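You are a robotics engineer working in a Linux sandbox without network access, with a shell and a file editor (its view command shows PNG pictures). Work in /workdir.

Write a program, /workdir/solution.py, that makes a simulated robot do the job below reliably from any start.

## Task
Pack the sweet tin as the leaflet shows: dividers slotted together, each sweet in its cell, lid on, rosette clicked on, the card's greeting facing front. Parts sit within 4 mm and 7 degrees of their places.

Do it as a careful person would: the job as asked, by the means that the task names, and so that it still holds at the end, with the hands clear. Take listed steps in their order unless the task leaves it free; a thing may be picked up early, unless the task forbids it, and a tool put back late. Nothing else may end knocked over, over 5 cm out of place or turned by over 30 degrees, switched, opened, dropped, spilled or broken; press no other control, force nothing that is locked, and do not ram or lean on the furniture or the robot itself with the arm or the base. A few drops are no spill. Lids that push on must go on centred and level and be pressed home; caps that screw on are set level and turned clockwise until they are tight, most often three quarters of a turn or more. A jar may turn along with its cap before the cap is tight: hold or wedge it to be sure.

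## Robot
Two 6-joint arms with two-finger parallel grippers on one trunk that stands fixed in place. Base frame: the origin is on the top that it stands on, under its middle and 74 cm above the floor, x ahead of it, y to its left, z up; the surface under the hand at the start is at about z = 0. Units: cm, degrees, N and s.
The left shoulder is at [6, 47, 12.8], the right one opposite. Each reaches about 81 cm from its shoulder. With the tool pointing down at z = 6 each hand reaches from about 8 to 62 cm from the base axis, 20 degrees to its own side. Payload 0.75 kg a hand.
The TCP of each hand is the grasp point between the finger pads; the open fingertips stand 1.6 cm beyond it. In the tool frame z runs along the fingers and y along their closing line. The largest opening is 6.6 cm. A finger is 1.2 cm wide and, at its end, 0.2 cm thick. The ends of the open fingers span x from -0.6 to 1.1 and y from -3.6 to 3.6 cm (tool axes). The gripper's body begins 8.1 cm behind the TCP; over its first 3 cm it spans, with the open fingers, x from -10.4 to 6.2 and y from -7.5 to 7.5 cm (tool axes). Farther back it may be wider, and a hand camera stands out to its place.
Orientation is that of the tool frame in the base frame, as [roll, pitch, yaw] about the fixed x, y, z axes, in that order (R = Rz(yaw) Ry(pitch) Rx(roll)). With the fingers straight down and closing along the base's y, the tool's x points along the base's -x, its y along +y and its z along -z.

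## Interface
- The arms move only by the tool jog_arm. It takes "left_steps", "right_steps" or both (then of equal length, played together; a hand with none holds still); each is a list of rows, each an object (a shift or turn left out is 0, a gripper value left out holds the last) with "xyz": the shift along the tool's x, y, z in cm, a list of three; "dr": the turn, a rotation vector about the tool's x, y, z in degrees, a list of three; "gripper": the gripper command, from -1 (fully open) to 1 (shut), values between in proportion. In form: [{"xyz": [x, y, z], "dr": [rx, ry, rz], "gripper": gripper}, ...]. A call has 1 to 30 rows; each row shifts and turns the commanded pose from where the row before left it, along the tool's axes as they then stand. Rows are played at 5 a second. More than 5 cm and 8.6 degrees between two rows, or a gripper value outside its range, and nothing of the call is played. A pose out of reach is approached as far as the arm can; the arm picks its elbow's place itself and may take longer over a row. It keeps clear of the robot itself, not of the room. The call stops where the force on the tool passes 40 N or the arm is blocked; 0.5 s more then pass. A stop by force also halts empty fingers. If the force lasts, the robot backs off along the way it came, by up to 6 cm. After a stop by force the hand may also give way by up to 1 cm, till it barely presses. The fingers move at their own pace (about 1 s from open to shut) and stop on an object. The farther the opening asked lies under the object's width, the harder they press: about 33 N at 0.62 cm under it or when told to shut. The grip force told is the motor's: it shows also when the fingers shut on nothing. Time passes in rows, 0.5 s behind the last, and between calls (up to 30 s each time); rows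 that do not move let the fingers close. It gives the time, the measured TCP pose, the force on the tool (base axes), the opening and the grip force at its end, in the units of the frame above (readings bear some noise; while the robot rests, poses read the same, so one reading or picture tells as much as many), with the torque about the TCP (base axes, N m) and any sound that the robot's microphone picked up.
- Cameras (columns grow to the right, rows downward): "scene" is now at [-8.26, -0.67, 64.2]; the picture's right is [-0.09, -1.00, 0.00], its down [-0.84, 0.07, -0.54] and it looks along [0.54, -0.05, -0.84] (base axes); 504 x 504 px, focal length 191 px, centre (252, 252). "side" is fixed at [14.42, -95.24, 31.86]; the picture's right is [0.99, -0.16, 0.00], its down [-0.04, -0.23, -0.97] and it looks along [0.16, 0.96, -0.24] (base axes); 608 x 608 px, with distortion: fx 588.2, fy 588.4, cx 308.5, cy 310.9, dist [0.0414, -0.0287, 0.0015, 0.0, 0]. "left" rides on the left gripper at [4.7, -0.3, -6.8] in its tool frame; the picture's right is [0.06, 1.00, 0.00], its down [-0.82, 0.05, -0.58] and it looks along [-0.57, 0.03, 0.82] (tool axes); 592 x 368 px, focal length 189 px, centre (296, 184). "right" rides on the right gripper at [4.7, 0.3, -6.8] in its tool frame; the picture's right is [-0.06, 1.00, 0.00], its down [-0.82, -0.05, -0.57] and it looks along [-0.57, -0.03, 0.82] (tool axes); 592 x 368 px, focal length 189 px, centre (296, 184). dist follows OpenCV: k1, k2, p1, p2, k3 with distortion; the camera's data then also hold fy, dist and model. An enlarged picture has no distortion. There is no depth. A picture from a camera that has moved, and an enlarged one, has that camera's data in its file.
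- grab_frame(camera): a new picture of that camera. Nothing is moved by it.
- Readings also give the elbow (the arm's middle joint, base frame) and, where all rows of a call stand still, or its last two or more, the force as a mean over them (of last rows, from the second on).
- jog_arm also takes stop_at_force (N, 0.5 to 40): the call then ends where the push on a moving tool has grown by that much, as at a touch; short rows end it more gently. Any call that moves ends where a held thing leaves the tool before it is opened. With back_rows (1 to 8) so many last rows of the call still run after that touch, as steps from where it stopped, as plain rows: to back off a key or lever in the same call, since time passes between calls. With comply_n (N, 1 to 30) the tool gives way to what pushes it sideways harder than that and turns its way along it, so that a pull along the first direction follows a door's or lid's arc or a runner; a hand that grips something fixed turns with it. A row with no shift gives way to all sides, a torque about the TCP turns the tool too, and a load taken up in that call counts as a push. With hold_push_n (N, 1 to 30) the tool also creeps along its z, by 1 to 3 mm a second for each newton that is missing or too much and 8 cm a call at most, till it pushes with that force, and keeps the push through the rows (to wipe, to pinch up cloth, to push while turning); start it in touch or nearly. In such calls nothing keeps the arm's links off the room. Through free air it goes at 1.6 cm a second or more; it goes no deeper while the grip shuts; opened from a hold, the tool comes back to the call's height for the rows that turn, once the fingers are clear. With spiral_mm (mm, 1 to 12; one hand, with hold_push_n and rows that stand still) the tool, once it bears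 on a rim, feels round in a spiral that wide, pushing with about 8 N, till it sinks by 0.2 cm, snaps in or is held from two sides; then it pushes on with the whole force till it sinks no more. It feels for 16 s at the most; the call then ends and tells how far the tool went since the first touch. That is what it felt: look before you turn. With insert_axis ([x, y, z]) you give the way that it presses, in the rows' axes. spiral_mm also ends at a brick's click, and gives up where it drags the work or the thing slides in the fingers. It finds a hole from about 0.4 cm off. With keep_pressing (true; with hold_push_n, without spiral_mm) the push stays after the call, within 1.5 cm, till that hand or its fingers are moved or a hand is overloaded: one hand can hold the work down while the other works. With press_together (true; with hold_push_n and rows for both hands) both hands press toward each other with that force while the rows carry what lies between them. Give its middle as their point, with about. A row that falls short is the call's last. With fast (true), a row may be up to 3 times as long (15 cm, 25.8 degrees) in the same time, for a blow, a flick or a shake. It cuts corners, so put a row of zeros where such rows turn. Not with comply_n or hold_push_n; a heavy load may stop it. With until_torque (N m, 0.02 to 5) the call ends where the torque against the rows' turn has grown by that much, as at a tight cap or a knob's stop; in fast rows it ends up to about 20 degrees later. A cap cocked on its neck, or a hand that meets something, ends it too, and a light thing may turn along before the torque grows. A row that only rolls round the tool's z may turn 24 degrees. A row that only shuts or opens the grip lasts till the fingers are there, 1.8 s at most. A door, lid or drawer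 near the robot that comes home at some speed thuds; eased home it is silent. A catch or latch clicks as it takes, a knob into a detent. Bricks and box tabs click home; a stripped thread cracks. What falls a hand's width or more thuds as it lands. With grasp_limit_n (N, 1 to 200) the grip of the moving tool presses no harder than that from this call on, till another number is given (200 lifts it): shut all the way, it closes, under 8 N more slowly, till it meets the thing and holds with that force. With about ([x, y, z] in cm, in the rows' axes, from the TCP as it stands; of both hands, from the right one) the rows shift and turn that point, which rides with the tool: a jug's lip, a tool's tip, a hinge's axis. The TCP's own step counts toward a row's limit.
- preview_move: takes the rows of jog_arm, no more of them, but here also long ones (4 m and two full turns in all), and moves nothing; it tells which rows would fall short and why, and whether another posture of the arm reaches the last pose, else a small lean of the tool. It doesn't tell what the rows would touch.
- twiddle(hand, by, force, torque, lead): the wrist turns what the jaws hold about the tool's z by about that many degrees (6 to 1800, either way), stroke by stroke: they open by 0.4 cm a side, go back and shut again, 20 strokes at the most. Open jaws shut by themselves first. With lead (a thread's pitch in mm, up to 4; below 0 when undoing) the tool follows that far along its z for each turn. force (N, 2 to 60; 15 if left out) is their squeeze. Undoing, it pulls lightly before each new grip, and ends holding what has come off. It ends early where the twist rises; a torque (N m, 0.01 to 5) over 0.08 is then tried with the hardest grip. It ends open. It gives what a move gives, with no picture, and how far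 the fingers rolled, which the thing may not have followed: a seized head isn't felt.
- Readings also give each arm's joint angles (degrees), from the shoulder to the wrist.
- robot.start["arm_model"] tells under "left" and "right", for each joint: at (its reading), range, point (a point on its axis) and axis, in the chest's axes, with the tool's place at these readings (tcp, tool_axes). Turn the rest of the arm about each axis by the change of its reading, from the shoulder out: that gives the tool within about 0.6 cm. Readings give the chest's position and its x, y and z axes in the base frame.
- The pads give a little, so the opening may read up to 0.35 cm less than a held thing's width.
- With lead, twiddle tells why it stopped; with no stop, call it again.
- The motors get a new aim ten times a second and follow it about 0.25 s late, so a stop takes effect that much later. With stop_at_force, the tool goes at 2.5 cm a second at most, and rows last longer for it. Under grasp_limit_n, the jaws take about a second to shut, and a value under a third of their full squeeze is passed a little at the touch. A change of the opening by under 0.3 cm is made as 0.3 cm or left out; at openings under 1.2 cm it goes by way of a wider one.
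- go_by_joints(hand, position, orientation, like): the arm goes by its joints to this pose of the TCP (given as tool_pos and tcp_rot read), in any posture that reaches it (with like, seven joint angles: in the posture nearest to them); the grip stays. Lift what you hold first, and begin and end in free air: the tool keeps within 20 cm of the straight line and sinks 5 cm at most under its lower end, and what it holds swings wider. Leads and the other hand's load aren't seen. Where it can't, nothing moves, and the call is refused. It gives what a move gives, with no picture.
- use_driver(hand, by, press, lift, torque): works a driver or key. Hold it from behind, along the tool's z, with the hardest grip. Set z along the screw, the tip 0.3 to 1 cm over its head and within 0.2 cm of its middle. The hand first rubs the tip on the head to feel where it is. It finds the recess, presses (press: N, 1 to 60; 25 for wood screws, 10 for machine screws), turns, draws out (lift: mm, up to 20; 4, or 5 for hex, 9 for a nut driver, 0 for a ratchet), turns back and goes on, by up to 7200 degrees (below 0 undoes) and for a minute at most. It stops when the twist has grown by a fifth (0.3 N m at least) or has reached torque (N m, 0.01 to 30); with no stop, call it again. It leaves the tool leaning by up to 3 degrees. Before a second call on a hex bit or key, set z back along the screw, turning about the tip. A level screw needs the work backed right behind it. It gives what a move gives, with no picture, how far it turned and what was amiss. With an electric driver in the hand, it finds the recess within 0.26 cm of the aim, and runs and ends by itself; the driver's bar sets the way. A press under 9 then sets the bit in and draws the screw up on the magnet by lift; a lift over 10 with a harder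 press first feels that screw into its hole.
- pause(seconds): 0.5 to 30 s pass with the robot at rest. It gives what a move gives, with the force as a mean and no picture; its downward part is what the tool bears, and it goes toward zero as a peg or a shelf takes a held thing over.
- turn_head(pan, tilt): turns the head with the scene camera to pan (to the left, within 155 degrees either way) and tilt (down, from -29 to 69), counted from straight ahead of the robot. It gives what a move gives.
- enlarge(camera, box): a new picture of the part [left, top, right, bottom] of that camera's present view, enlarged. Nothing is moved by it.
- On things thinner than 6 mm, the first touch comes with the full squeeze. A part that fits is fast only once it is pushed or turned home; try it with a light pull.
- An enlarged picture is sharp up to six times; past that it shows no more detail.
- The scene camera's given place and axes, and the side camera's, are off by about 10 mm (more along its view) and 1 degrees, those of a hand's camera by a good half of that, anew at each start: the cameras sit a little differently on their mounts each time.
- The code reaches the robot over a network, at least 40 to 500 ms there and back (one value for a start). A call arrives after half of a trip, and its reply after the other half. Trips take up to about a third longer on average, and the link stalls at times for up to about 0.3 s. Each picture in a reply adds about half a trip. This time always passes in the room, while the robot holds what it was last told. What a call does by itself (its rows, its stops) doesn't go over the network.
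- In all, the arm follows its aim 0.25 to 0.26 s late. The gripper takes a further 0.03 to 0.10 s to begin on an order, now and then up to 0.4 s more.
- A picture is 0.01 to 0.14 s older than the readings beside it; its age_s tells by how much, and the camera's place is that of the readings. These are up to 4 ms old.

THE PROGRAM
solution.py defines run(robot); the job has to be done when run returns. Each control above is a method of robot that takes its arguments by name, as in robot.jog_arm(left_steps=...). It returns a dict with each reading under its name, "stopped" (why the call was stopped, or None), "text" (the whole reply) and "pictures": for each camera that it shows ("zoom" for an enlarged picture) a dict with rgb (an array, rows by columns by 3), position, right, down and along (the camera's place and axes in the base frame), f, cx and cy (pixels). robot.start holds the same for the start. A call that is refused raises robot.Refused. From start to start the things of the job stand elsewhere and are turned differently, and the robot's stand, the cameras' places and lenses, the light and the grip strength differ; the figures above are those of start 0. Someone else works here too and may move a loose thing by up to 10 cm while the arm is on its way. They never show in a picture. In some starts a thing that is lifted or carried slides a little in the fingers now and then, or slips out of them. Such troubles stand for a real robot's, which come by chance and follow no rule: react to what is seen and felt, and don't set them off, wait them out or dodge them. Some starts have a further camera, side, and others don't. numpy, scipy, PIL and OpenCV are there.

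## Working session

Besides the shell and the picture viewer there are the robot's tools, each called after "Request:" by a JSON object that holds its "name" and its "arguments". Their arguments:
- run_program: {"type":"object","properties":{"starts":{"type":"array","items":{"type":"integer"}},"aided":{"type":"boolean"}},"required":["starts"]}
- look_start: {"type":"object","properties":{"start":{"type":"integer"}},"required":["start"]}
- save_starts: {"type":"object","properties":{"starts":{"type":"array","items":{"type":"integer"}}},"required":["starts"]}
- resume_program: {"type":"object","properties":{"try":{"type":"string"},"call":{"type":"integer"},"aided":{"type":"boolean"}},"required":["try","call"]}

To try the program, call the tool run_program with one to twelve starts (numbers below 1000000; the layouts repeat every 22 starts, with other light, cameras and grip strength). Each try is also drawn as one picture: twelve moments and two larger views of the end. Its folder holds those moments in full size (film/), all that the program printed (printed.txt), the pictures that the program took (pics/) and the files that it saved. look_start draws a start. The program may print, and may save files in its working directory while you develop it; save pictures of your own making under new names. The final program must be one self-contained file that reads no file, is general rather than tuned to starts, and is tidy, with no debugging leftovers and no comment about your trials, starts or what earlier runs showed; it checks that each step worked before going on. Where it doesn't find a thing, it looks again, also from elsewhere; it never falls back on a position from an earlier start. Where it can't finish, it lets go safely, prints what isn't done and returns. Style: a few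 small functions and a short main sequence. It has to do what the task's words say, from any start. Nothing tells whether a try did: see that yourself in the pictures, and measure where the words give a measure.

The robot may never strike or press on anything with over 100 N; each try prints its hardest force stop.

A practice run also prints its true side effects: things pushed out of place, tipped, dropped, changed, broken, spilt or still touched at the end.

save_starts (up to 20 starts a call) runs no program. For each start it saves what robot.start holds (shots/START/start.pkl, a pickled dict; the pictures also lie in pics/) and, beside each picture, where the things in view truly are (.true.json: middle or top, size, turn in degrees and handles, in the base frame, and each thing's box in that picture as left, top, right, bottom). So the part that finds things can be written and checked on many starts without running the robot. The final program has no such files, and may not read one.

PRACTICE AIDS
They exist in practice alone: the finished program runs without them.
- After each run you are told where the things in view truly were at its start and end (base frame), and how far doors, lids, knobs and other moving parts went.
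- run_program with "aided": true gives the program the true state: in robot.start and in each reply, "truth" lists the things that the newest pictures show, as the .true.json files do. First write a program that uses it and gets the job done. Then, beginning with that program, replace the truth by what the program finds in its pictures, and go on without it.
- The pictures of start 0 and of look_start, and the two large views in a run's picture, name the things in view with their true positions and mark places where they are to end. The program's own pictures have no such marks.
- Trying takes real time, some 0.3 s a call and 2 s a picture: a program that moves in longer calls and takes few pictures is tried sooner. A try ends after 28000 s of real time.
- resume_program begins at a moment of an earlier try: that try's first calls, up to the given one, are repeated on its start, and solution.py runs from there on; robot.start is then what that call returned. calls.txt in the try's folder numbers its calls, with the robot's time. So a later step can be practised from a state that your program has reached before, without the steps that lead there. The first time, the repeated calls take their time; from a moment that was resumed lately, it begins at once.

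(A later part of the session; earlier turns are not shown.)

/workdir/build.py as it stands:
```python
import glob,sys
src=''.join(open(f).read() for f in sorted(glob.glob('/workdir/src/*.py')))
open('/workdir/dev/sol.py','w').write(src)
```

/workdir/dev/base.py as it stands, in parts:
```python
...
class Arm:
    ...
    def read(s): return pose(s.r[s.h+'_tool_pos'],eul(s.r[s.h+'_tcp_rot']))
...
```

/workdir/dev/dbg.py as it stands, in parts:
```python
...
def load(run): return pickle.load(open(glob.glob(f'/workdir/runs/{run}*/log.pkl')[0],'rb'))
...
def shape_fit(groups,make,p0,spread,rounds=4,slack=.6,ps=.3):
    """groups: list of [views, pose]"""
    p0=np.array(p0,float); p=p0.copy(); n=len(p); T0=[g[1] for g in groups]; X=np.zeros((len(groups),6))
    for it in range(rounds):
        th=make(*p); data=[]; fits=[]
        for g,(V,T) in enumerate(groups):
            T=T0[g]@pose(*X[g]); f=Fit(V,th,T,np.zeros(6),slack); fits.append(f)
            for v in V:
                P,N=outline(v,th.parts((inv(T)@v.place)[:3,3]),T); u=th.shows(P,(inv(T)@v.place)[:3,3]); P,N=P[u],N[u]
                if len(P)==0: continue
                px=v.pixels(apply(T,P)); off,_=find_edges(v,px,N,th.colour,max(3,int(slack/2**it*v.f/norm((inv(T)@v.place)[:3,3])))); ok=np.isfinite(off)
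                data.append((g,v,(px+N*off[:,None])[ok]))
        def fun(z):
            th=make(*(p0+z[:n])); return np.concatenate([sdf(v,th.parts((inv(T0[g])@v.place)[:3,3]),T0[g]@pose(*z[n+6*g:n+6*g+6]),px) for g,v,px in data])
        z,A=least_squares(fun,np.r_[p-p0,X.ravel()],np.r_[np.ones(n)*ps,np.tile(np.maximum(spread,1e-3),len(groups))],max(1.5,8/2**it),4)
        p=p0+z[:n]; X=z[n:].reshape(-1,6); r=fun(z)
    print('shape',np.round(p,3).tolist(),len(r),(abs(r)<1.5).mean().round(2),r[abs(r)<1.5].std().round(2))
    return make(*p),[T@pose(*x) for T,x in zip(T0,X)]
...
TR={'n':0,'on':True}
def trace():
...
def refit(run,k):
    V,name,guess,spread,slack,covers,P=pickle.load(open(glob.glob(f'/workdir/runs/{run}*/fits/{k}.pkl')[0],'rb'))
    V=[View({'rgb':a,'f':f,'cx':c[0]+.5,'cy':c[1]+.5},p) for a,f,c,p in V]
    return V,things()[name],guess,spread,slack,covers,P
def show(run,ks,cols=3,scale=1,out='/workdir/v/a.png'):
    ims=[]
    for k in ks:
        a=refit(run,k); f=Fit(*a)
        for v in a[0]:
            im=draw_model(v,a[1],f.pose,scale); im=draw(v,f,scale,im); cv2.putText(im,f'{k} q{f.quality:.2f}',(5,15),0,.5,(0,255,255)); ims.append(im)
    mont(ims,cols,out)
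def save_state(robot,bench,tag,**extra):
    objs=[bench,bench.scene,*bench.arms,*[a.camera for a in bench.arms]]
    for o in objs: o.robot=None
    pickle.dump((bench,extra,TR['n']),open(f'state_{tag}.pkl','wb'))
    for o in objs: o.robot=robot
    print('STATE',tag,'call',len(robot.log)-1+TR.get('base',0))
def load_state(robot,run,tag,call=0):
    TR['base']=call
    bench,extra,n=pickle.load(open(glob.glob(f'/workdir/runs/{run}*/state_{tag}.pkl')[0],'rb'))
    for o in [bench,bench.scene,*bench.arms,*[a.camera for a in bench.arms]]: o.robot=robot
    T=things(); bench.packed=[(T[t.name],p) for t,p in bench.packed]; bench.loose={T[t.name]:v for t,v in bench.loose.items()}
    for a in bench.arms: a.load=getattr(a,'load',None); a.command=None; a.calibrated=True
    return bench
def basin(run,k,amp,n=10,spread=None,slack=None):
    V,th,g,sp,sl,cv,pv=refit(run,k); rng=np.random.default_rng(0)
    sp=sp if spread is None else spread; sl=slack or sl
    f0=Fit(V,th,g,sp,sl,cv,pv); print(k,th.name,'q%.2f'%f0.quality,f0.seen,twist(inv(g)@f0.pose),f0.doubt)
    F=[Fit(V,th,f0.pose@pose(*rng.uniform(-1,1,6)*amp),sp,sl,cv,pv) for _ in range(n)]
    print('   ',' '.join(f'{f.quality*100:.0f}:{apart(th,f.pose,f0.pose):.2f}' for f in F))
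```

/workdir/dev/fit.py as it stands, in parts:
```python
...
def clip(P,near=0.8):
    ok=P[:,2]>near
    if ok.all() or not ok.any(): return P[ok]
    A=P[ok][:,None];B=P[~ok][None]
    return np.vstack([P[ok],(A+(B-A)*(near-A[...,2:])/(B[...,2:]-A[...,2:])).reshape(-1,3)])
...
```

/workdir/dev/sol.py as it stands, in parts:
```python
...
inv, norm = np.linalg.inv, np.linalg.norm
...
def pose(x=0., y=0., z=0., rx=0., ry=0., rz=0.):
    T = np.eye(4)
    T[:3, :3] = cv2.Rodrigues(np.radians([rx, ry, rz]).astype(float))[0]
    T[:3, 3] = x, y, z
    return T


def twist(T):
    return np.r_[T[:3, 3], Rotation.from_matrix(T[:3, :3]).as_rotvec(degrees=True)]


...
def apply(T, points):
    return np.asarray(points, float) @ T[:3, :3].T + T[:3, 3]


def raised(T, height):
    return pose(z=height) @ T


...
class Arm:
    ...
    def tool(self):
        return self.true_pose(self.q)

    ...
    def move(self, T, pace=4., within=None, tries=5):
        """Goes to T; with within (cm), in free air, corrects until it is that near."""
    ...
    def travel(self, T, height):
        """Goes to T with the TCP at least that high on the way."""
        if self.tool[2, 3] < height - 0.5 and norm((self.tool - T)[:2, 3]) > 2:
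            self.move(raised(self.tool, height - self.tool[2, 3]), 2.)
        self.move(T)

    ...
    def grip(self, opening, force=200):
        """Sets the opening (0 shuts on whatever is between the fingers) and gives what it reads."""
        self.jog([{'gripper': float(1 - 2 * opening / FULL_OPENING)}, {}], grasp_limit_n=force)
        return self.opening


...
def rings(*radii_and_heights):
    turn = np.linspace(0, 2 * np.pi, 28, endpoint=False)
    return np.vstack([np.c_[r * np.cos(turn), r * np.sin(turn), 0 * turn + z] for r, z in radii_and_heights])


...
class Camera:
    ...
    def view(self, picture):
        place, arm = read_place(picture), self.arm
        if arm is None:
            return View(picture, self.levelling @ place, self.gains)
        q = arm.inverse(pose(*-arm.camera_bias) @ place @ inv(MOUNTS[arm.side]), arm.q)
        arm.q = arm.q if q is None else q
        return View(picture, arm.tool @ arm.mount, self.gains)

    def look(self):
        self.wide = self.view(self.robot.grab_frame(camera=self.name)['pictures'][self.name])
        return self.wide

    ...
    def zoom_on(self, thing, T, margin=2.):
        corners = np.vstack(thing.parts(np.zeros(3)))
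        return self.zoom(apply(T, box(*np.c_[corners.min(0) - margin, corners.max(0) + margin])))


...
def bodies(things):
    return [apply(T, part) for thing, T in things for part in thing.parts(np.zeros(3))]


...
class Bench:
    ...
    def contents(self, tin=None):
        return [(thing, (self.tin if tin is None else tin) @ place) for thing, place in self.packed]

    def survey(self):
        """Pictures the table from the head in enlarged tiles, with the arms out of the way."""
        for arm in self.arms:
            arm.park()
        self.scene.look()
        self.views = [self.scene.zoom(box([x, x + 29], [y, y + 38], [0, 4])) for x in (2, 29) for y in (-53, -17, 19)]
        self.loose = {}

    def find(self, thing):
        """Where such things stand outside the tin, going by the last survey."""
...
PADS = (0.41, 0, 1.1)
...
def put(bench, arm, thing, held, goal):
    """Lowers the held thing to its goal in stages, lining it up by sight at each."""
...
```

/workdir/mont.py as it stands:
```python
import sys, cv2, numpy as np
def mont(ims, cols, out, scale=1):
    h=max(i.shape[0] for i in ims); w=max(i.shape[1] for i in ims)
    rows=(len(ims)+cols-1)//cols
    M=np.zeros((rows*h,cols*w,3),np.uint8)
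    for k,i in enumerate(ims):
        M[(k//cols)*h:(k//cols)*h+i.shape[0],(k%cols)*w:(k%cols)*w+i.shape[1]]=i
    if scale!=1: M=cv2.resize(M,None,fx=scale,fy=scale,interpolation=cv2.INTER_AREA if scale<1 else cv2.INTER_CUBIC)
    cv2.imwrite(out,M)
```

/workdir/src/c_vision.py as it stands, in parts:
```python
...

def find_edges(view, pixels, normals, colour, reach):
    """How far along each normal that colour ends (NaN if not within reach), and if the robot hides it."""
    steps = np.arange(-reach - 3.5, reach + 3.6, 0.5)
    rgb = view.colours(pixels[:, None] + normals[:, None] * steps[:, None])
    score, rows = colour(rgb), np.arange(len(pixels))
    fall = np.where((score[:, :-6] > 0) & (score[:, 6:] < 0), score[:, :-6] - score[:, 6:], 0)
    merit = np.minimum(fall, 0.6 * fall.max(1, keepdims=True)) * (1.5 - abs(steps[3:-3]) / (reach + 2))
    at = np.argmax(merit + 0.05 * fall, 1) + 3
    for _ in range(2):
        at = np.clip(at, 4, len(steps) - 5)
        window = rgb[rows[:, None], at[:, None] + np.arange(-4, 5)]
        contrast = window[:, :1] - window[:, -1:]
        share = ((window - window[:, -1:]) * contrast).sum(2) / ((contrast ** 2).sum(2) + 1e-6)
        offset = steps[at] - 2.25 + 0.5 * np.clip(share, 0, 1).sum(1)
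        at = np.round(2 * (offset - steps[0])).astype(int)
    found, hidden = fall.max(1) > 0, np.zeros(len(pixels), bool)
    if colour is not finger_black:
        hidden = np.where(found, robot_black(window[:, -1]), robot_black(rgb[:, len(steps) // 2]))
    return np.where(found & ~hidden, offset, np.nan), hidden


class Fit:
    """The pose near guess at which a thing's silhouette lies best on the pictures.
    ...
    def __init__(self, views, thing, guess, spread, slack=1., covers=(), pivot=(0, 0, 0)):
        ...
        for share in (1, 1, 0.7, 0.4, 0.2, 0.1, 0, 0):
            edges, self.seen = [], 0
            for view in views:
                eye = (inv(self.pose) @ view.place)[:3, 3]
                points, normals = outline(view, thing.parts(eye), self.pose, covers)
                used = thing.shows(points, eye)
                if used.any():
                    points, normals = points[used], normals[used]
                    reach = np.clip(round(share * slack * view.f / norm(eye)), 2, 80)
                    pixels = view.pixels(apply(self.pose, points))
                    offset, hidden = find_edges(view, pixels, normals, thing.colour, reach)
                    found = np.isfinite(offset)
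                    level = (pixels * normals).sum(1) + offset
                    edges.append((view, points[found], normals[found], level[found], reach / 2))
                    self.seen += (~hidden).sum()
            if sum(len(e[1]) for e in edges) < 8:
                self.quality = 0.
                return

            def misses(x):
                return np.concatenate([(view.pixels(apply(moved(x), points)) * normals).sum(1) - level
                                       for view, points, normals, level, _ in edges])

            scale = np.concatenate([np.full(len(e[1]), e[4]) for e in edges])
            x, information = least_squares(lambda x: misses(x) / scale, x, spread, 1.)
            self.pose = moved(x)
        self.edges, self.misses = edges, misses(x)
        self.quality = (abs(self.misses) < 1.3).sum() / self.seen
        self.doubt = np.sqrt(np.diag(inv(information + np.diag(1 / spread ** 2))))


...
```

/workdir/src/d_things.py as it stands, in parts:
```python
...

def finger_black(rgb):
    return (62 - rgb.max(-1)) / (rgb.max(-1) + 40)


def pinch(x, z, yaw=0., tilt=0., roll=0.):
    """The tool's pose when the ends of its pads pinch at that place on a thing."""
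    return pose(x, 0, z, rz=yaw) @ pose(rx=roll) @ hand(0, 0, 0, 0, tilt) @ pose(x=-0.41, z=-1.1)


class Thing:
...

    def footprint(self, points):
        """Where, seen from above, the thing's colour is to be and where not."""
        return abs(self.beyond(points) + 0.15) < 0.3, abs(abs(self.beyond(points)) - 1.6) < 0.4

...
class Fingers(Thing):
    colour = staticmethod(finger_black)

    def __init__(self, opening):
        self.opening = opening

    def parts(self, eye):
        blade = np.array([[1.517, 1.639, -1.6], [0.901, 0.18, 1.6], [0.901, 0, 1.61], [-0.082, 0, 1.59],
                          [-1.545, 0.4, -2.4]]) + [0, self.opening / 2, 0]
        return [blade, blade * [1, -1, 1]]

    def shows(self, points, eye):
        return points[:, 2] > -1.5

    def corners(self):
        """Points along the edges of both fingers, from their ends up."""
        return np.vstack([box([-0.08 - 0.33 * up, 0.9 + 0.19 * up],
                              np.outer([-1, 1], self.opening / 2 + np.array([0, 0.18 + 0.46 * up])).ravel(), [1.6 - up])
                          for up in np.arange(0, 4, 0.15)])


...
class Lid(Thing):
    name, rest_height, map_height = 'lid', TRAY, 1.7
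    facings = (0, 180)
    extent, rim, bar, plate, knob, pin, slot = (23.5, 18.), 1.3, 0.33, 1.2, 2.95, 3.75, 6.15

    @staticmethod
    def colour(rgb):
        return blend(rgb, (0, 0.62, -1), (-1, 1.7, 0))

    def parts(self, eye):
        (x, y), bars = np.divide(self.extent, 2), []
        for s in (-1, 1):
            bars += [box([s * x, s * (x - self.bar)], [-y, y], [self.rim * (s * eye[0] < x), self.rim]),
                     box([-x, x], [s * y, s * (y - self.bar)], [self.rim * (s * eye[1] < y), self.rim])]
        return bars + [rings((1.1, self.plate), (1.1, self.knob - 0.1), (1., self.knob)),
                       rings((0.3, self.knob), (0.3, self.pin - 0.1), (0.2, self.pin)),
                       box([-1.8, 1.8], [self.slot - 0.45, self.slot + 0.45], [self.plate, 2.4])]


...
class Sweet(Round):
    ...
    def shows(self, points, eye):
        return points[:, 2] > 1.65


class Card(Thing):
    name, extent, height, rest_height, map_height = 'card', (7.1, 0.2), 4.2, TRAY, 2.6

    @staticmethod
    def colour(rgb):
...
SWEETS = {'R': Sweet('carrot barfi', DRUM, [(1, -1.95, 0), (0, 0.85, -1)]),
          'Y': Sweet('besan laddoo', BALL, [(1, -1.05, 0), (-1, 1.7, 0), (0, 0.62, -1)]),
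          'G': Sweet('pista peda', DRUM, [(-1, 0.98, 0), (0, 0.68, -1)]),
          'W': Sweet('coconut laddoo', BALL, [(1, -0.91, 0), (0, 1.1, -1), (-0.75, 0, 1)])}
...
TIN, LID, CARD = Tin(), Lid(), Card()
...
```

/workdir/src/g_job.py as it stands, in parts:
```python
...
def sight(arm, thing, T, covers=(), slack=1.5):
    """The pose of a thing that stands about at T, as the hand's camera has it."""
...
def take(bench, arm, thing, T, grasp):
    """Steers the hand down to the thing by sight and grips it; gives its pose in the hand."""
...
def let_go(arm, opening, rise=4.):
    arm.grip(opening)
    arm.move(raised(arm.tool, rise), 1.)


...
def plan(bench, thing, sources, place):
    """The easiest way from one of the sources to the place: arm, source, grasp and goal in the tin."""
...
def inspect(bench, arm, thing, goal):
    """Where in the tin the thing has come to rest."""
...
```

```bash
cd /workdir && sed -i "s/Sweet('besan laddoo', BALL, \[(1, -1.05, 0), /Sweet('besan laddoo', BALL, [(1, -0.77, -1), /" src/d_things.py && cat > dev/exp.py <<'E'
from dbg import *
CHART=['RGWR','YRYG','WYGW']
def main(robot):
    trace()
    b=load_state(robot,'019_start1','divided',432)
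    for a in b.arms: a.lag_trim*=0; a.take(robot.jog_arm(left_steps=[{}]))
    TR['on']=False
    for k,th in SWEETS.items(): b.loose[th]=b.find(th)[:3]
    b.loose[SWEETS['R']]=[]
    TR['on']=True
    for k,th in SWEETS.items():
        for pl in [pose(5.5*c-8.25,5.5-5.5*r,.6) for r in range(3) for c in range(4) if CHART[r][c]==k]:
            if k!='R':
                src=b.find(th)
                arm,T,g,goal=plan(b,th,src,pl)
                held=take(b,arm,th,T,g)
                put(b,arm,th,held,goal); let_go(arm,arm.opening+th.release)
                inspect(b,arm,th,goal)
                b.loose[th]=[s for s in src if norm((s-T)[:3,3])>1]
            b.packed.append((th,pl))
        save_state(robot,b,k)
    b.survey()
    save_state(robot,b,'filled')
E
python build.py
```

```text
(no output)
```

Request:
{"name": "resume_program", "arguments": {"try": "022_start1", "call": 432}}

```text
start 1: the program crashed; ended at 1025 s after 205 calls; force stops 0; side effects: none; picture: runs/023_start1/film.png
truly, at the start (base frame, cm): sweet tin middle [36.3, -5.4, 2.3], turned -90.0 degrees; long divider middle [42.8, 25.5, 1.6], turned -90.0 degrees; long divider middle [46.3, 25.5, 1.6], turned -90.0 degrees; short divider middle [20.3, -28.0, 1.6], turned -90.0 degrees; short divider middle [23.7, -28.0, 1.6], turned -90.0 degrees; short divider middle [27.1, -28.0, 1.6], turned -90.0 degrees; carrot barfi middle [14.6, 28.6, 1.7], turned 41.0 degrees; pista peda middle [9.3, 18.5, 1.7], turned 176.0 degrees; coconut laddoo middle [21.8, 15.0, 2.1], turned 98.0 degrees; carrot barfi middle [22.9, 36.4, 2.1], turned -42.0 degrees; besan laddoo middle [22.4, 26.5, 2.1], turned 116.0 degrees; carrot barfi middle [35.8, 36.0, 2.1], turned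 51.0 degrees; besan laddoo middle [28.8, 29.0, 2.1], turned 145.0 degrees; pista peda middle [6.3, 32.1, 1.7], turned -78.0 degrees; coconut laddoo middle [28.8, 15.0, 2.1], turned 4.0 degrees; besan laddoo middle [35.8, 29.0, 2.1], turned 98.0 degrees
truly, at the end (base frame, cm): sweet tin middle [20.6, -2.2, 2.3], turned -91.0 degrees; long divider middle [23.3, -2.3, 1.8], turned -91.0 degrees; long divider middle [17.8, -2.2, 1.8], turned -91.0 degrees; short divider middle [20.7, 3.2, 1.8], turned 179.0 degrees; short divider middle [20.6, -2.3, 1.8], turned 179.0 degrees; short divider middle [20.5, -7.7, 1.8], turned 179.0 degrees; carrot barfi middle [15.0, 28.5, 1.7], turned 44.0 degrees; pista peda middle [26.1, 0.5, 2.3], turned -126.0 degrees; coconut laddoo middle [21.8, 15.0, 2.1], turned 98.0 degrees; carrot barfi middle [26.3, 6.0, 2.3], turned -148.0 degrees; besan laddoo middle [20.3, -5.1, 2.3], turned 115.0 degrees; carrot barfi middle [25.9, -10.7, 2.3], turned -161.0 degrees; besan laddoo middle [15.1, 0.7, 2.3], turned 159.0 degrees; pista peda middle [15.0, -4.9, 2.3], turned -19.0 degrees; coconut laddoo middle [28.8, 15.0, 2.1], turned 4.0 degrees; besan laddoo middle [20.8, 6.1, 2.3], turned 67.0 degrees
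1  0.   -0.    0.  ]
stage 0 miss [ 0.01 -0.02  0.05 -0.15  0.16 -0.14] held [  0.54  -0.    -3.68   0.05 -19.75  -0.05]
  #52 tin q0.87 n239 d [ 0.02 -0.06  0.04  0.36  0.72  0.17]
  #53 pista peda q0.72 n258 d [ 0.01  0.   -0.01  0.   -0.    0.  ]
stage 1 miss [-0.02 -0.04 -0.13  0.74 -0.23 -0.19] held [  0.55   0.    -3.69   0.05 -19.75  -0.05]
  #54 tin q0.85 n280 d [-0.04  0.08 -0.07 -0.32  0.4  -0.17]
  #55 pista peda q0.77 n275 d [-0.04  0.04  0.11  0.   -0.    0.  ]
inspect pista peda [-0.04  0.04  0.11  0.   -0.    0.  ]
plan pista peda left 0.46 [  5.51  32.48   0.16   0.    -0.   -90.  ] [ 14.82  -4.31   0.6    0.     0.   -30.77] -1.4033418597069752e-14
  #56 pista peda q0.88 n195 d [-0.04  0.3  -0.   -0.   -0.    0.  ]
  #57 pista peda q0.89 n200 d [ 0.03 -0.   -0.01 -0.    0.    0.  ]
  #58 pista peda q0.90 n203 d [ 0.01 -0.01  0.02 -0.    0.    0.  ]
took pista peda 3.51 [-0.02  0.03 -0.02  0.07 -0.23 -0.22]
  #59 tin q0.85 n253 d [-0.04 -0.15  0.13 -0.43  1.12 -0.06]
  #60 pista peda q0.61 n205 d [ 0.01  0.04  0.02 -0.    0.    0.  ]
stage 0 miss [ 0.12  0.11  0.14 -0.57 -0.92 -0.11] held [-0.43  0.01 -3.7   0.07  0.23 -0.22]
  #61 tin q0.82 n188 d [ 0.03 -0.05  0.18 -0.61  0.78 -0.07]
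  #62 pista peda q0.73 n188 d [-0.01 -0.    0.01  0.    0.    0.  ]
stage 1 miss [ 0.1   0.02 -0.13  0.25 -0.16 -0.06] held [-0.44  0.01 -3.69  0.07  0.23 -0.22]
  #63 tin q0.84 n251 d [-0.02  0.04  0.13 -0.4   1.07  0.03]
  #64 pista peda q0.98 n194 d [ 0.03  0.06 -0.09 -0.   -0.   -0.  ]
inspect pista peda [ 0.03  0.06 -0.09 -0.   -0.   -0.  ]
STATE G call 631
plan coconut laddoo left 0.65 [ 35.2   15.75   0.48  -0.    -0.   -45.  ] [ 25.66  -4.43   0.6    0.     0.   -30.88] -10.000000000000002
  #65 coconut laddoo q0.48 n244 d [-0.36  0.05  0.71 -0.   -0.   -0.  ]
Traceback (most recent call last):
  File "solution.py", line 6, in run
    try: exp.main(robot)
         ~~~~~~~~^^^^^^^
  File "/workdir/dev/exp.py", line 16, in main
    held=take(b,arm,th,T,g)
  File "/workdir/dev/sol.py", line 852, in take
    before, T = T, sight(arm, thing, T)
                   ~~~~~^^^^^^^^^^^^^^^
  File "/workdir/dev/sol.py", line 841, in sight
    raise Trouble('the %s is not where it was' % thing.name)
sol.Trouble: the coconut laddoo is not where it was
```

```bash
cd /workdir && grep -v '#' runs/023_start1/printed.txt | head -40| cut -c1-150; cat > /tmp/a.py <<'E'
import sys; sys.path.insert(0,'/workdir/dev')
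from dbg import *
show('023',[16,20,22,60,65],4)
E
python /tmp/a.py
```

```text
STATE R call 434
plan besan laddoo left 0.28 [ 35.14  29.81   0.35  -0.    -0.   -30.  ] [ 20.31   6.64   0.6    0.     0.   -61.02] -1.4033418597069752e-14
took besan laddoo 3.44 [ 0.1  -0.02 -0.08  0.06  0.09 -0.14]
stage 0 miss [ 0.12  0.02  0.48 -1.02  0.35 -0.07] held [-0.31  0.01 -3.74  0.06 -0.09 -0.14]
stage 0 miss [ 0.04 -0.04 -0.09  0.13 -0.31  0.07] held [-0.3   0.01 -3.74  0.06 -0.09 -0.14]
stage 1 miss [-0.04 -0.11 -0.18  0.95 -0.93  0.13] held [-0.3   0.01 -3.7   0.06 -0.09 -0.14]
inspect besan laddoo [ 0.05 -0.   -0.01  0.   -0.   -0.  ]
plan besan laddoo left 0.27 [ 21.73  27.15   0.48   0.     0.   -45.  ] [ 20.18  -4.32   0.6    0.     0.   -46.02] -10.000000000000002
took besan laddoo 3.48 [ 0.06  0.01 -0.07  0.17 -0.24 -0.02]
stage 0 miss [-0.05  0.11  0.36 -0.69 -0.11 -0.59] held [-0.87  0.02 -3.63  0.17 10.24 -0.  ]
stage 0 miss [-0.02  0.01 -0.03  0.1   0.05 -0.13] held [-0.86  0.02 -3.63  0.17 10.24 -0.  ]
stage 1 miss [-0.16  0.17  0.15 -0.04 -0.11  0.66] held [-0.83  0.03 -3.47  0.17 10.24 -0.  ]
inspect besan laddoo [ 0.06 -0.22 -0.06  0.   -0.   -0.  ]
plan besan laddoo left 0.41 [ 28.12  29.72   0.43   0.    -0.   -45.  ] [ 14.73   1.21   0.6    0.     0.   -30.56] -1.4033418597069752e-14
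took besan laddoo 3.4 [ 0.02  0.08 -0.1  -0.23 -0.27 -0.26]
stage 0 miss [ 0.13  0.04  0.29 -0.91 -0.93  0.13] held [-0.41  0.01 -3.76 -0.23  0.27 -0.26]
stage 0 miss [-0.01  0.05  0.05 -0.22 -0.14  0.1 ] held [-0.43  0.02 -3.74 -0.23  0.27 -0.26]
stage 1 miss [ 0.06 -0.12  0.14  0.35  0.8   0.09] held [-0.42  0.01 -3.73 -0.23  0.27 -0.26]
inspect besan laddoo [-0.03  0.06  0.03 -0.   -0.   -0.  ]
STATE Y call 533
plan pista peda left 0.39 [  8.69  19.07  -0.07   0.     0.   -90.  ] [ 25.79   1.09   0.6    0.     0.   -30.88] -1.4033418597069752e-14
took pista peda 3.51 [-0.02  0.04 -0.05  0.05 -0.09 -0.18]
stage 0 miss [-0.1   0.06  0.38  0.07 -0.34 -0.09] held [-0.48  0.01 -3.67  0.05  0.09 -0.18]
stage 0 miss [ 0.03  0.06 -0.12 -0.2  -0.06 -0.06] held [-0.47  0.01 -3.67  0.05  0.09 -0.18]
stage 1 miss [ 0.09 -0.    0.06 -0.17  0.05  0.09] held [-0.47  0.01 -3.66  0.05  0.09 -0.18]
inspect pista peda [-0.01  0.08 -0.13  0.   -0.   -0.  ]
plan pista peda left 0.85 [ 35.35  22.87   0.11  -0.    -0.   -45.  ] [ 20.05  -9.83   0.6    0.     0.   134.08] 19.99999999999999
took pista peda 3.48 [ 0.04 -0.02 -0.19  0.06 -0.25 -0.04]
stage 0 miss [ 0.11  0.12  0.53  0.44  0.45 -0.  ] held [  0.53  -0.    -3.67   0.05 -19.75  -0.05]
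stage 0 miss [ 0.01 -0.02  0.05 -0.15  0.16 -0.14] held [  0.54  -0.    -3.68   0.05 -19.75  -0.05]
stage 1 miss [-0.02 -0.04 -0.13  0.74 -0.23 -0.19] held [  0.55   0.    -3.69   0.05 -19.75  -0.05]
inspect pista peda [-0.04  0.04  0.11  0.   -0.    0.  ]
plan pista peda left 0.46 [  5.51  32.48   0.16   0.    -0.   -90.  ] [ 14.82  -4.31   0.6    0.     0.   -30.77] -1.4033418597069752e-14
took pista peda 3.51 [-0.02  0.03 -0.02  0.07 -0.23 -0.22]
stage 0 miss [ 0.12  0.11  0.14 -0.57 -0.92 -0.11] held [-0.43  0.01 -3.7   0.07  0.23 -0.22]
stage 1 miss [ 0.1   0.02 -0.13  0.25 -0.16 -0.06] held [-0.44  0.01 -3.69  0.07  0.23 -0.22]
inspect pista peda [ 0.03  0.06 -0.09 -0.   -0.   -0.  ]
STATE G call 631
plan coconut laddoo left 0.65 [ 35.2   15.75   0.48  -0.    -0.   -45.  ] [ 25.66  -4.43   0.6    0.     0.   -30.88] -10.000000000000002
Traceback (most recent call last):
```

View /workdir/v/a.png

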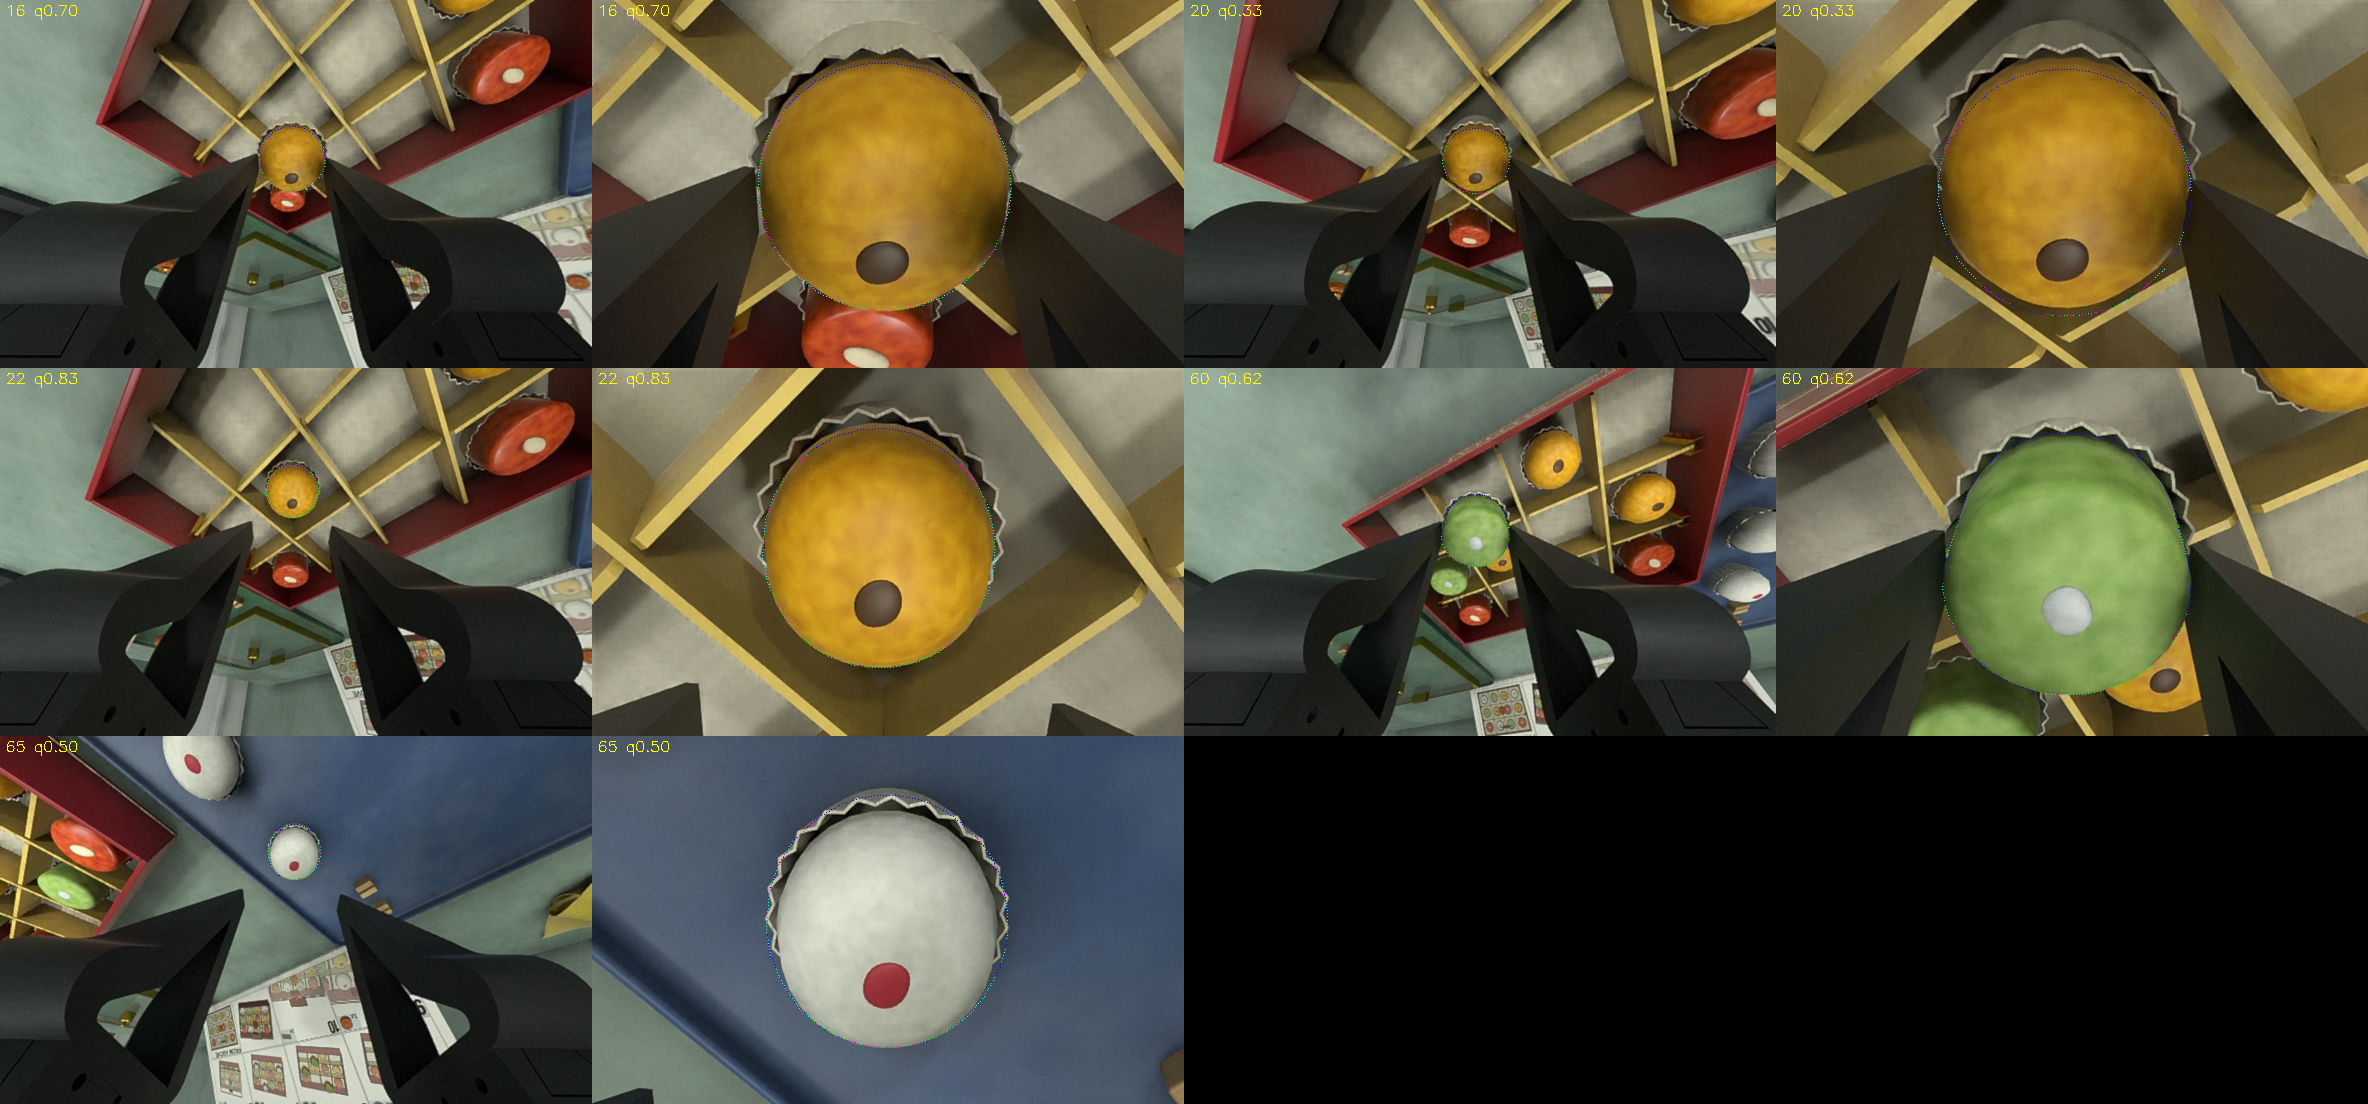

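```bash
cd /workdir && python - <<'E'
p='/workdir/src/c_vision.py'; s=open(p).read()
s=s.replace('''def find_edges(view, pixels, normals, colour, reach):
    """How far along each normal that colour ends (NaN if not within reach), and if the robot hides it."""''','''def find_edges(view, pixels, normals, thing, reach):
    """How far along each normal the thing ends (NaN if not within reach), and if the robot hides it."""''')
s=s.replace('''    score, rows = colour(rgb), np.arange(len(pixels))
    fall = np.where((score[:, :-6] > 0) & (score[:, 6:] < 0), score[:, :-6] - score[:, 6:], 0)
''','''    fall, rows = thing.ends(rgb[:, :-6], rgb[:, 6:]), np.arange(len(pixels))
''')
s=s.replace("if colour is not finger_black:","if not isinstance(thing, Fingers):")
s=s.replace("find_edges(view, pixels, normals, thing.colour, reach)","find_edges(view, pixels, normals, thing, reach)")
open(p,'w').write(s)
p='/workdir/src/d_things.py'; s=open(p).read()
s=s.replace('''    def footprint(self, points):
        """Where, seen''','''    def ends(self, inner, outer):
        """How plainly the thing ends between these colours, taken in steps outward across its edge."""
        inner, outer = self.colour(inner), self.colour(outer)
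        return np.where((inner > 0) & (outer < 0), inner - outer, 0)

    def footprint(self, points):
        """Where, seen''')
s=s.replace('''        return points[:, 2] > 1.65
''','''        return points[:, 2] > 1.65

    def ends(self, inner, outer):
        step = norm(inner - outer, axis=-1) / (norm(inner, axis=-1) + 30)
        sharp = (step > 0.13) & (self.colour(inner) > 0)
        return step * sharp * (np.arange(sharp.shape[1]) < sharp.argmax(1)[:, None] + 7)
''')
s=s.replace('''def finger_black(rgb):
    return (62 - rgb.max(-1)) / (rgb.max(-1) + 40)


''','')
s=s.replace('''    colour = staticmethod(finger_black)

    def __init__(self, opening):
        self.opening = opening
''','''    def __init__(self, opening):
        self.opening = opening

    @staticmethod
    def colour(rgb):
        return (62 - rgb.max(-1)) / (rgb.max(-1) + 40)
''')
open(p,'w').write(s)
p='/workdir/dev/dbg.py'; s=open(p).read()
s=s.replace("find_edges(v,px,N,th.colour,","find_edges(v,px,N,th,")
open(p,'w').write(s)
E
python build.py; cat > /tmp/a.py <<'E'
import sys; sys.path.insert(0,'/workdir/dev')
from dbg import *
for k in (1,3,5,7,9,11,16,18,20,22,34,36,38,45,53,55,60,62,64,65):
    a=refit('023',k)
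    if a[1] is TIN: continue
    basin('023',k,np.array([.5,.5,.3,0,0,0])*(1 if a[3][1]>.1 else np.array([.5,0,.5,0,0,0])),6)
S=pickle.load(open('/workdir/runs/021_start1/shots.pkl','rb'))
for k,(V,T) in S.items():
    for v in V:
        f=Fit([v],SWEETS[k],T,(1,1,.3,0,0,0),1.5); print(k,twist(f.pose)[:3],round(f.quality,2),f.seen)
E
python /tmp/a.py
```

```text
1 besan laddoo q0.79 285 [ 0.19 -0.04  0.1   0.   -0.   -0.  ] [0.   0.   0.01 0.   0.   0.  ]
    80:0.00 80:0.00 79:0.00 80:0.00 79:0.00 80:0.00
3 besan laddoo q0.83 206 [ 0.06  0.   -0.07  0.   -0.   -0.  ] [0.01 0.   0.01 0.   0.   0.  ]
    81:0.00 83:0.00 81:0.00 83:0.00 81:0.00 82:0.00
5 besan laddoo q0.76 245 [ 0.   -0.02  0.03  0.   -0.    0.  ] [0.01 0.   0.01 0.   0.   0.  ]
    76:0.00 76:0.00 76:0.00 76:0.00 76:0.00 76:0.00
7 besan laddoo q0.73 244 [ 0.01 -0.   -0.02  0.   -0.    0.  ] [0.01 0.   0.01 0.   0.   0.  ]
    73:0.00 73:0.00 73:0.00 72:0.00 73:0.00 72:0.00
9 besan laddoo q0.73 240 [ 0.02 -0.01 -0.02  0.   -0.    0.  ] [0.01 0.   0.01 0.   0.   0.  ]
    71:0.00 71:0.00 72:0.00 72:0.00 75:0.00 72:0.00
11 besan laddoo q0.80 282 [ 0.06 -0.   -0.04  0.   -0.   -0.  ] [0.   0.   0.01 0.   0.   0.  ]
    81:0.01 81:0.00 81:0.00 80:0.00 81:0.00 81:0.00
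16 besan laddoo q0.66 228 [-0.06  0.02  0.08  0.   -0.   -0.  ] [0.01 0.   0.01 0.   0.   0.  ]
    66:0.00 66:0.00 65:0.00 65:0.01 65:0.01 65:0.00
18 besan laddoo q0.68 226 [ 0.01 -0.   -0.    0.   -0.   -0.  ] [0.01 0.   0.01 0.   0.   0.  ]
    66:0.00 66:0.00 66:0.00 67:0.00 67:0.00 66:0.00
20 besan laddoo q0.72 225 [ 0.01 -0.   -0.02  0.   -0.   -0.  ] [0.01 0.   0.01 0.   0.   0.  ]
    72:0.00 72:0.00 72:0.00 72:0.00 72:0.00 72:0.00
22 besan laddoo q0.85 234 [ 0.06 -0.22 -0.07  0.   -0.   -0.  ] [0.01 0.   0.01 0.   0.   0.  ]
    85:0.01 85:0.00 85:0.00 85:0.01 85:0.00 85:0.01
34 pista peda q0.92 191 [ 0.15  0.18  0.03  0.   -0.   -0.  ] [0.01 0.   0.02 0.   0.   0.  ]
    92:0.00 91:0.00 91:0.00 91:0.00 92:0.00 91:0.00
36 pista peda q0.76 209 [ 0.14 -0.03 -0.19  0.    0.   -0.  ] [0.01 0.   0.01 0.   0.   0.  ]
    76:0.00 76:0.00 76:0.00 76:0.00 76:0.00 76:0.00
38 pista peda q0.91 201 [-0.03  0.05  0.06 -0.    0.   -0.  ] [0.01 0.   0.01 0.   0.   0.  ]
    91:0.00 92:0.01 90:0.00 90:0.00 90:0.00 91:0.01
45 pista peda q0.96 282 [ 0.08 -0.16  0.37  0.   -0.   -0.  ] [0.   0.   0.01 0.   0.   0.  ]
    95:0.00 96:0.00 96:0.00 96:0.00 96:0.00 95:0.00
53 pista peda q0.75 283 [ 0.06  0.   -0.16  0.   -0.   -0.  ] [0.   0.   0.01 0.   0.   0.  ]
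    77:0.00 76:0.00 75:0.01 73:0.01 76:0.00 75:0.01
55 pista peda q0.81 265 [ 0.05  0.02 -0.21  0.    0.   -0.  ] [0.   0.   0.01 0.   0.   0.  ]
    81:0.02 81:0.00 81:0.00 81:0.02 80:0.00 82:0.01
60 pista peda q0.77 210 [ 0.1   0.07 -0.1  -0.    0.   -0.  ] [0.01 0.   0.01 0.   0.   0.  ]
    77:0.00 77:0.00 76:0.00 78:0.00 77:0.00 77:0.00
62 pista peda q0.58 207 [ 0.25  0.02 -0.3   0.    0.   -0.  ] [0.01 0.   0.01 0.   0.   0.  ]
    62:0.01 62:0.00 62:0.01 61:0.01 60:0.00 61:0.00
64 pista peda q0.88 190 [ 0.12  0.06 -0.23 -0.   -0.    0.  ] [0.01 0.   0.02 0.   0.   0.  ]
    88:0.02 89:0.01 89:0.00 89:0.02 91:0.00 89:0.01
65 coconut laddoo q0.90 187 [ 0.22  0.07 -0.15  0.    0.    0.  ] [0.01 0.   0.02 0.   0.   0.  ]
    90:0.00 90:0.00 90:0.00 90:0.00 90:0.00 90:0.00
R [35.18 36.7   0.48] 0.96 124
R [35.29 36.39  0.05] 0.69 117
R [35.15 36.62  0.49] 0.96 98
R [35.28 36.63  0.36] 0.95 98
Y [28.28 29.64  0.45] 0.84 154
Y [28.28 29.58  0.43] 0.78 125
Y [28.25 29.6   0.46] 0.94 109
Y [28.4  29.51  0.32] 0.9 104
W [28.43 15.64  0.34] 0.88 120
W [28.39 15.57  0.41] 0.87 102
W [28.37 15.63  0.39] 0.89 83
W [28.45 15.55  0.36] 0.89 92
```

```bash
cd /workdir && python - <<'E'
p='/workdir/src/d_things.py'; s=open(p).read()
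s=s.replace('''        sharp = (step > 0.13) & (self.colour(inner) > 0)
''','''        sharp = (self.colour(inner) > 0) & (step > np.where(self.colour(outer) < 0, 0.1, 0.3))
''')
open(p,'w').write(s)
p='/workdir/src/c_vision.py'; s=open(p).read()
s=s.replace("reach = np.clip(round(share * slack * view.f / norm(eye)), 2, 80)","reach = np.clip(round(max(share * slack, 0.05) * view.f / norm(eye)), 2, 80)")
s=s.replace("self.quality = (abs(self.misses) < 1.3).sum() / self.seen","self.quality = (abs(self.misses) < 1.3 * scale).sum() / self.seen")
open(p,'w').write(s)
E
python build.py; sed -i 's/^for k in (1,3.*/for k in (7,20,22,34,36,38,45,53,55,60,62,64,65):/' /tmp/a.py; python /tmp/a.py
```

```text
7 besan laddoo q0.89 245 [ 0. -0. -0.  0. -0. -0.] [0.01 0.   0.01 0.   0.   0.  ]
    89:0.00 89:0.00 89:0.00 89:0.00 89:0.00 88:0.00
20 besan laddoo q0.84 225 [ 0.01 -0.   -0.02  0.   -0.   -0.  ] [0.01 0.   0.01 0.   0.   0.  ]
    85:0.00 84:0.00 85:0.00 84:0.00 84:0.00 84:0.00
22 besan laddoo q0.91 233 [ 0.06 -0.22 -0.07  0.   -0.   -0.  ] [0.01 0.   0.01 0.   0.   0.  ]
    91:0.00 91:0.00 91:0.00 91:0.00 91:0.00 91:0.00
34 pista peda q0.99 193 [ 0.06  0.19  0.19 -0.   -0.   -0.  ] [0.01 0.   0.02 0.   0.   0.  ]
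    99:0.00 99:0.00 99:0.00 99:0.00 99:0.00 99:0.00
36 pista peda q0.97 199 [ 0.02 -0.01 -0.04 -0.    0.   -0.  ] [0.01 0.   0.01 0.   0.   0.  ]
    97:0.00 97:0.00 97:0.00 98:0.00 98:0.00 97:0.00
38 pista peda q0.95 194 [-0.03  0.05  0.07 -0.    0.   -0.  ] [0.01 0.   0.01 0.   0.   0.  ]
    95:0.00 95:0.00 95:0.00 95:0.00 95:0.00 95:0.00
45 pista peda q0.98 287 [ 0.08 -0.16  0.39  0.   -0.    0.  ] [0.   0.   0.01 0.   0.   0.  ]
    98:0.00 98:0.00 98:0.00 98:0.00 98:0.00 98:0.00
53 pista peda q0.94 267 [ 0.    0.   -0.01  0.   -0.    0.  ] [0.   0.   0.01 0.   0.   0.  ]
    94:0.00 94:0.00 94:0.00 94:0.00 94:0.00 94:0.00
55 pista peda q0.95 277 [-0.03  0.04  0.1   0.   -0.    0.  ] [0.   0.   0.01 0.   0.   0.  ]
    95:0.00 95:0.00 95:0.00 95:0.00 95:0.00 95:0.00
60 pista peda q0.98 205 [ 0.02  0.04  0.01 -0.    0.    0.  ] [0.01 0.   0.01 0.   0.   0.  ]
    98:0.00 98:0.00 98:0.00 98:0.00 98:0.00 98:0.00
62 pista peda q0.95 192 [ 0.01  0.   -0.    0.    0.    0.  ] [0.01 0.   0.01 0.   0.   0.  ]
    95:0.00 95:0.00 95:0.00 95:0.00 95:0.00 95:0.00
64 pista peda q0.98 194 [ 0.03  0.06 -0.08 -0.   -0.   -0.  ] [0.01 0.   0.02 0.   0.   0.  ]
    98:0.00 98:0.00 98:0.00 98:0.00 98:0.00 98:0.00
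65 coconut laddoo q0.96 183 [ 0.21  0.07 -0.13  0.    0.   -0.  ] [0.01 0.   0.02 0.   0.   0.  ]
    97:0.00 97:0.00 97:0.00 96:0.00 96:0.00 96:0.00
R [35.16 36.69  0.5 ] 0.95 124
R [35.24 36.67  0.42] 0.91 122
R [35.15 36.62  0.49] 0.96 98
R [35.24 36.65  0.42] 0.93 98
Y [28.28 29.64  0.45] 0.83 154
Y [28.28 29.59  0.43] 0.84 128
Y [28.25 29.6   0.46] 0.93 109
Y [28.32 29.57  0.44] 0.9 104
W [28.39 15.64  0.4 ] 0.92 110
W [28.39 15.61  0.45] 0.91 104
W [28.33 15.58  0.48] 0.95 86
W [28.27 15.66  0.65] 0.86 88
```

```bash
cd /workdir
python - <<'E'
p='/workdir/src/d_things.py'; s=open(p).read()
s=s.replace('''    facings = (0, 180)
    extent, rim, bar, plate, knob, pin, slot = (23.5, 18.), 1.3, 0.33, 1.2, 2.95, 3.75, 6.15
''','''    facings, turns = (0, 180), (0,)
    extent, rim, bar, plate, knob, height, slot = (23.5, 18.), 1.3, 0.33, 1.2, 2.95, 3.75, 6.15
    width, opening, release, lookout = 2.2, 4., 1.5, None
    play, heights, tolerance, drop = (0.1, 0.1, 0.1, 1, 1, 1), (3., 1.5), 0.1, 0.
    grasps = [pinch(0, 2, yaw) for yaw in range(0, 360, 45)]
''')
s=s.replace("rings((0.3, self.knob), (0.3, self.pin - 0.1), (0.2, self.pin))","rings((0.3, self.knob), (0.3, self.height - 0.1), (0.2, self.height))")
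open(p,'w').write(s)
E
cat > dev/exp.py <<'E'
from dbg import *
CHART=['RGWR','YRYG','WYGW']
def main(robot):
    trace()
    b=load_state(robot,'023_start1','G',631)
    for a in b.arms: a.take(robot.jog_arm(left_steps=[{}]))
    TR['on']=False
    b.survey(); print([[twist(T)[:3] for T in b.find(th)] for th in SWEETS.values()])
    b.loose[SWEETS['R']]=[T for T in b.find(SWEETS['R']) if T[1,3]>0]
    TR['on']=True
    todo=[(SWEETS['R'],pose(-2.75,0,.6))]*len(b.loose[SWEETS['R']])+[(SWEETS['W'],pose(5.5*c-8.25,5.5-5.5*r,.6)) for r in range(3) for c in range(4) if CHART[r][c]=='W']
    for th,pl in todo:
        src=b.find(th)
        arm,T,g,goal=plan(b,th,src,pl)
        held=take(b,arm,th,T,g)
        put(b,arm,th,held,goal); let_go(arm,arm.opening+th.release)
        inspect(b,arm,th,goal)
        b.loose[th]=[s for s in src if norm((s-T)[:3,3])>1]
        if th is not SWEETS['R']: b.packed.append((th,pl))
    b.survey()
    save_state(robot,b,'filled')
    arm=b.arms[1]; T=b.find(LID)[0]; print('lid',twist(T))
    arm.grip(4)
    for yaw in (90,135,180):
        arm.travel(raised(T@pinch(0,2,yaw),3),9); sight(arm,LID,T)
    g=pinch(0,2,135)
    held=take(b,arm,LID,T,g)
    arm.move(raised(arm.tool,2),.7); print(arm.reply['right_ft_force']); sight(arm,LID,arm.tool@held)
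    arm.move(raised(arm.tool,4),1.)
    for h in (3,1.6):
        arm.move(b.tin@pose(z=3.57+h)@inv(held),2.,.1)
        v=[arm.camera.look()]
        Fit(v,LID,arm.tool@held,LID.play,.8,bodies(b.contents()),apply(inv(held),PADS))
        Fit(v,TIN,b.tin,(0.3, 0.3, 0.1, 0.3, 0.3, 0.7),1.,bodies(b.contents()+[(LID,arm.tool@held)]))
        b.scene.look(); b.scene.zoom_on(LID,arm.tool@held)
    save_state(robot,b,'hover',held=held)
E
python build.py
```

```text
(no output)
```

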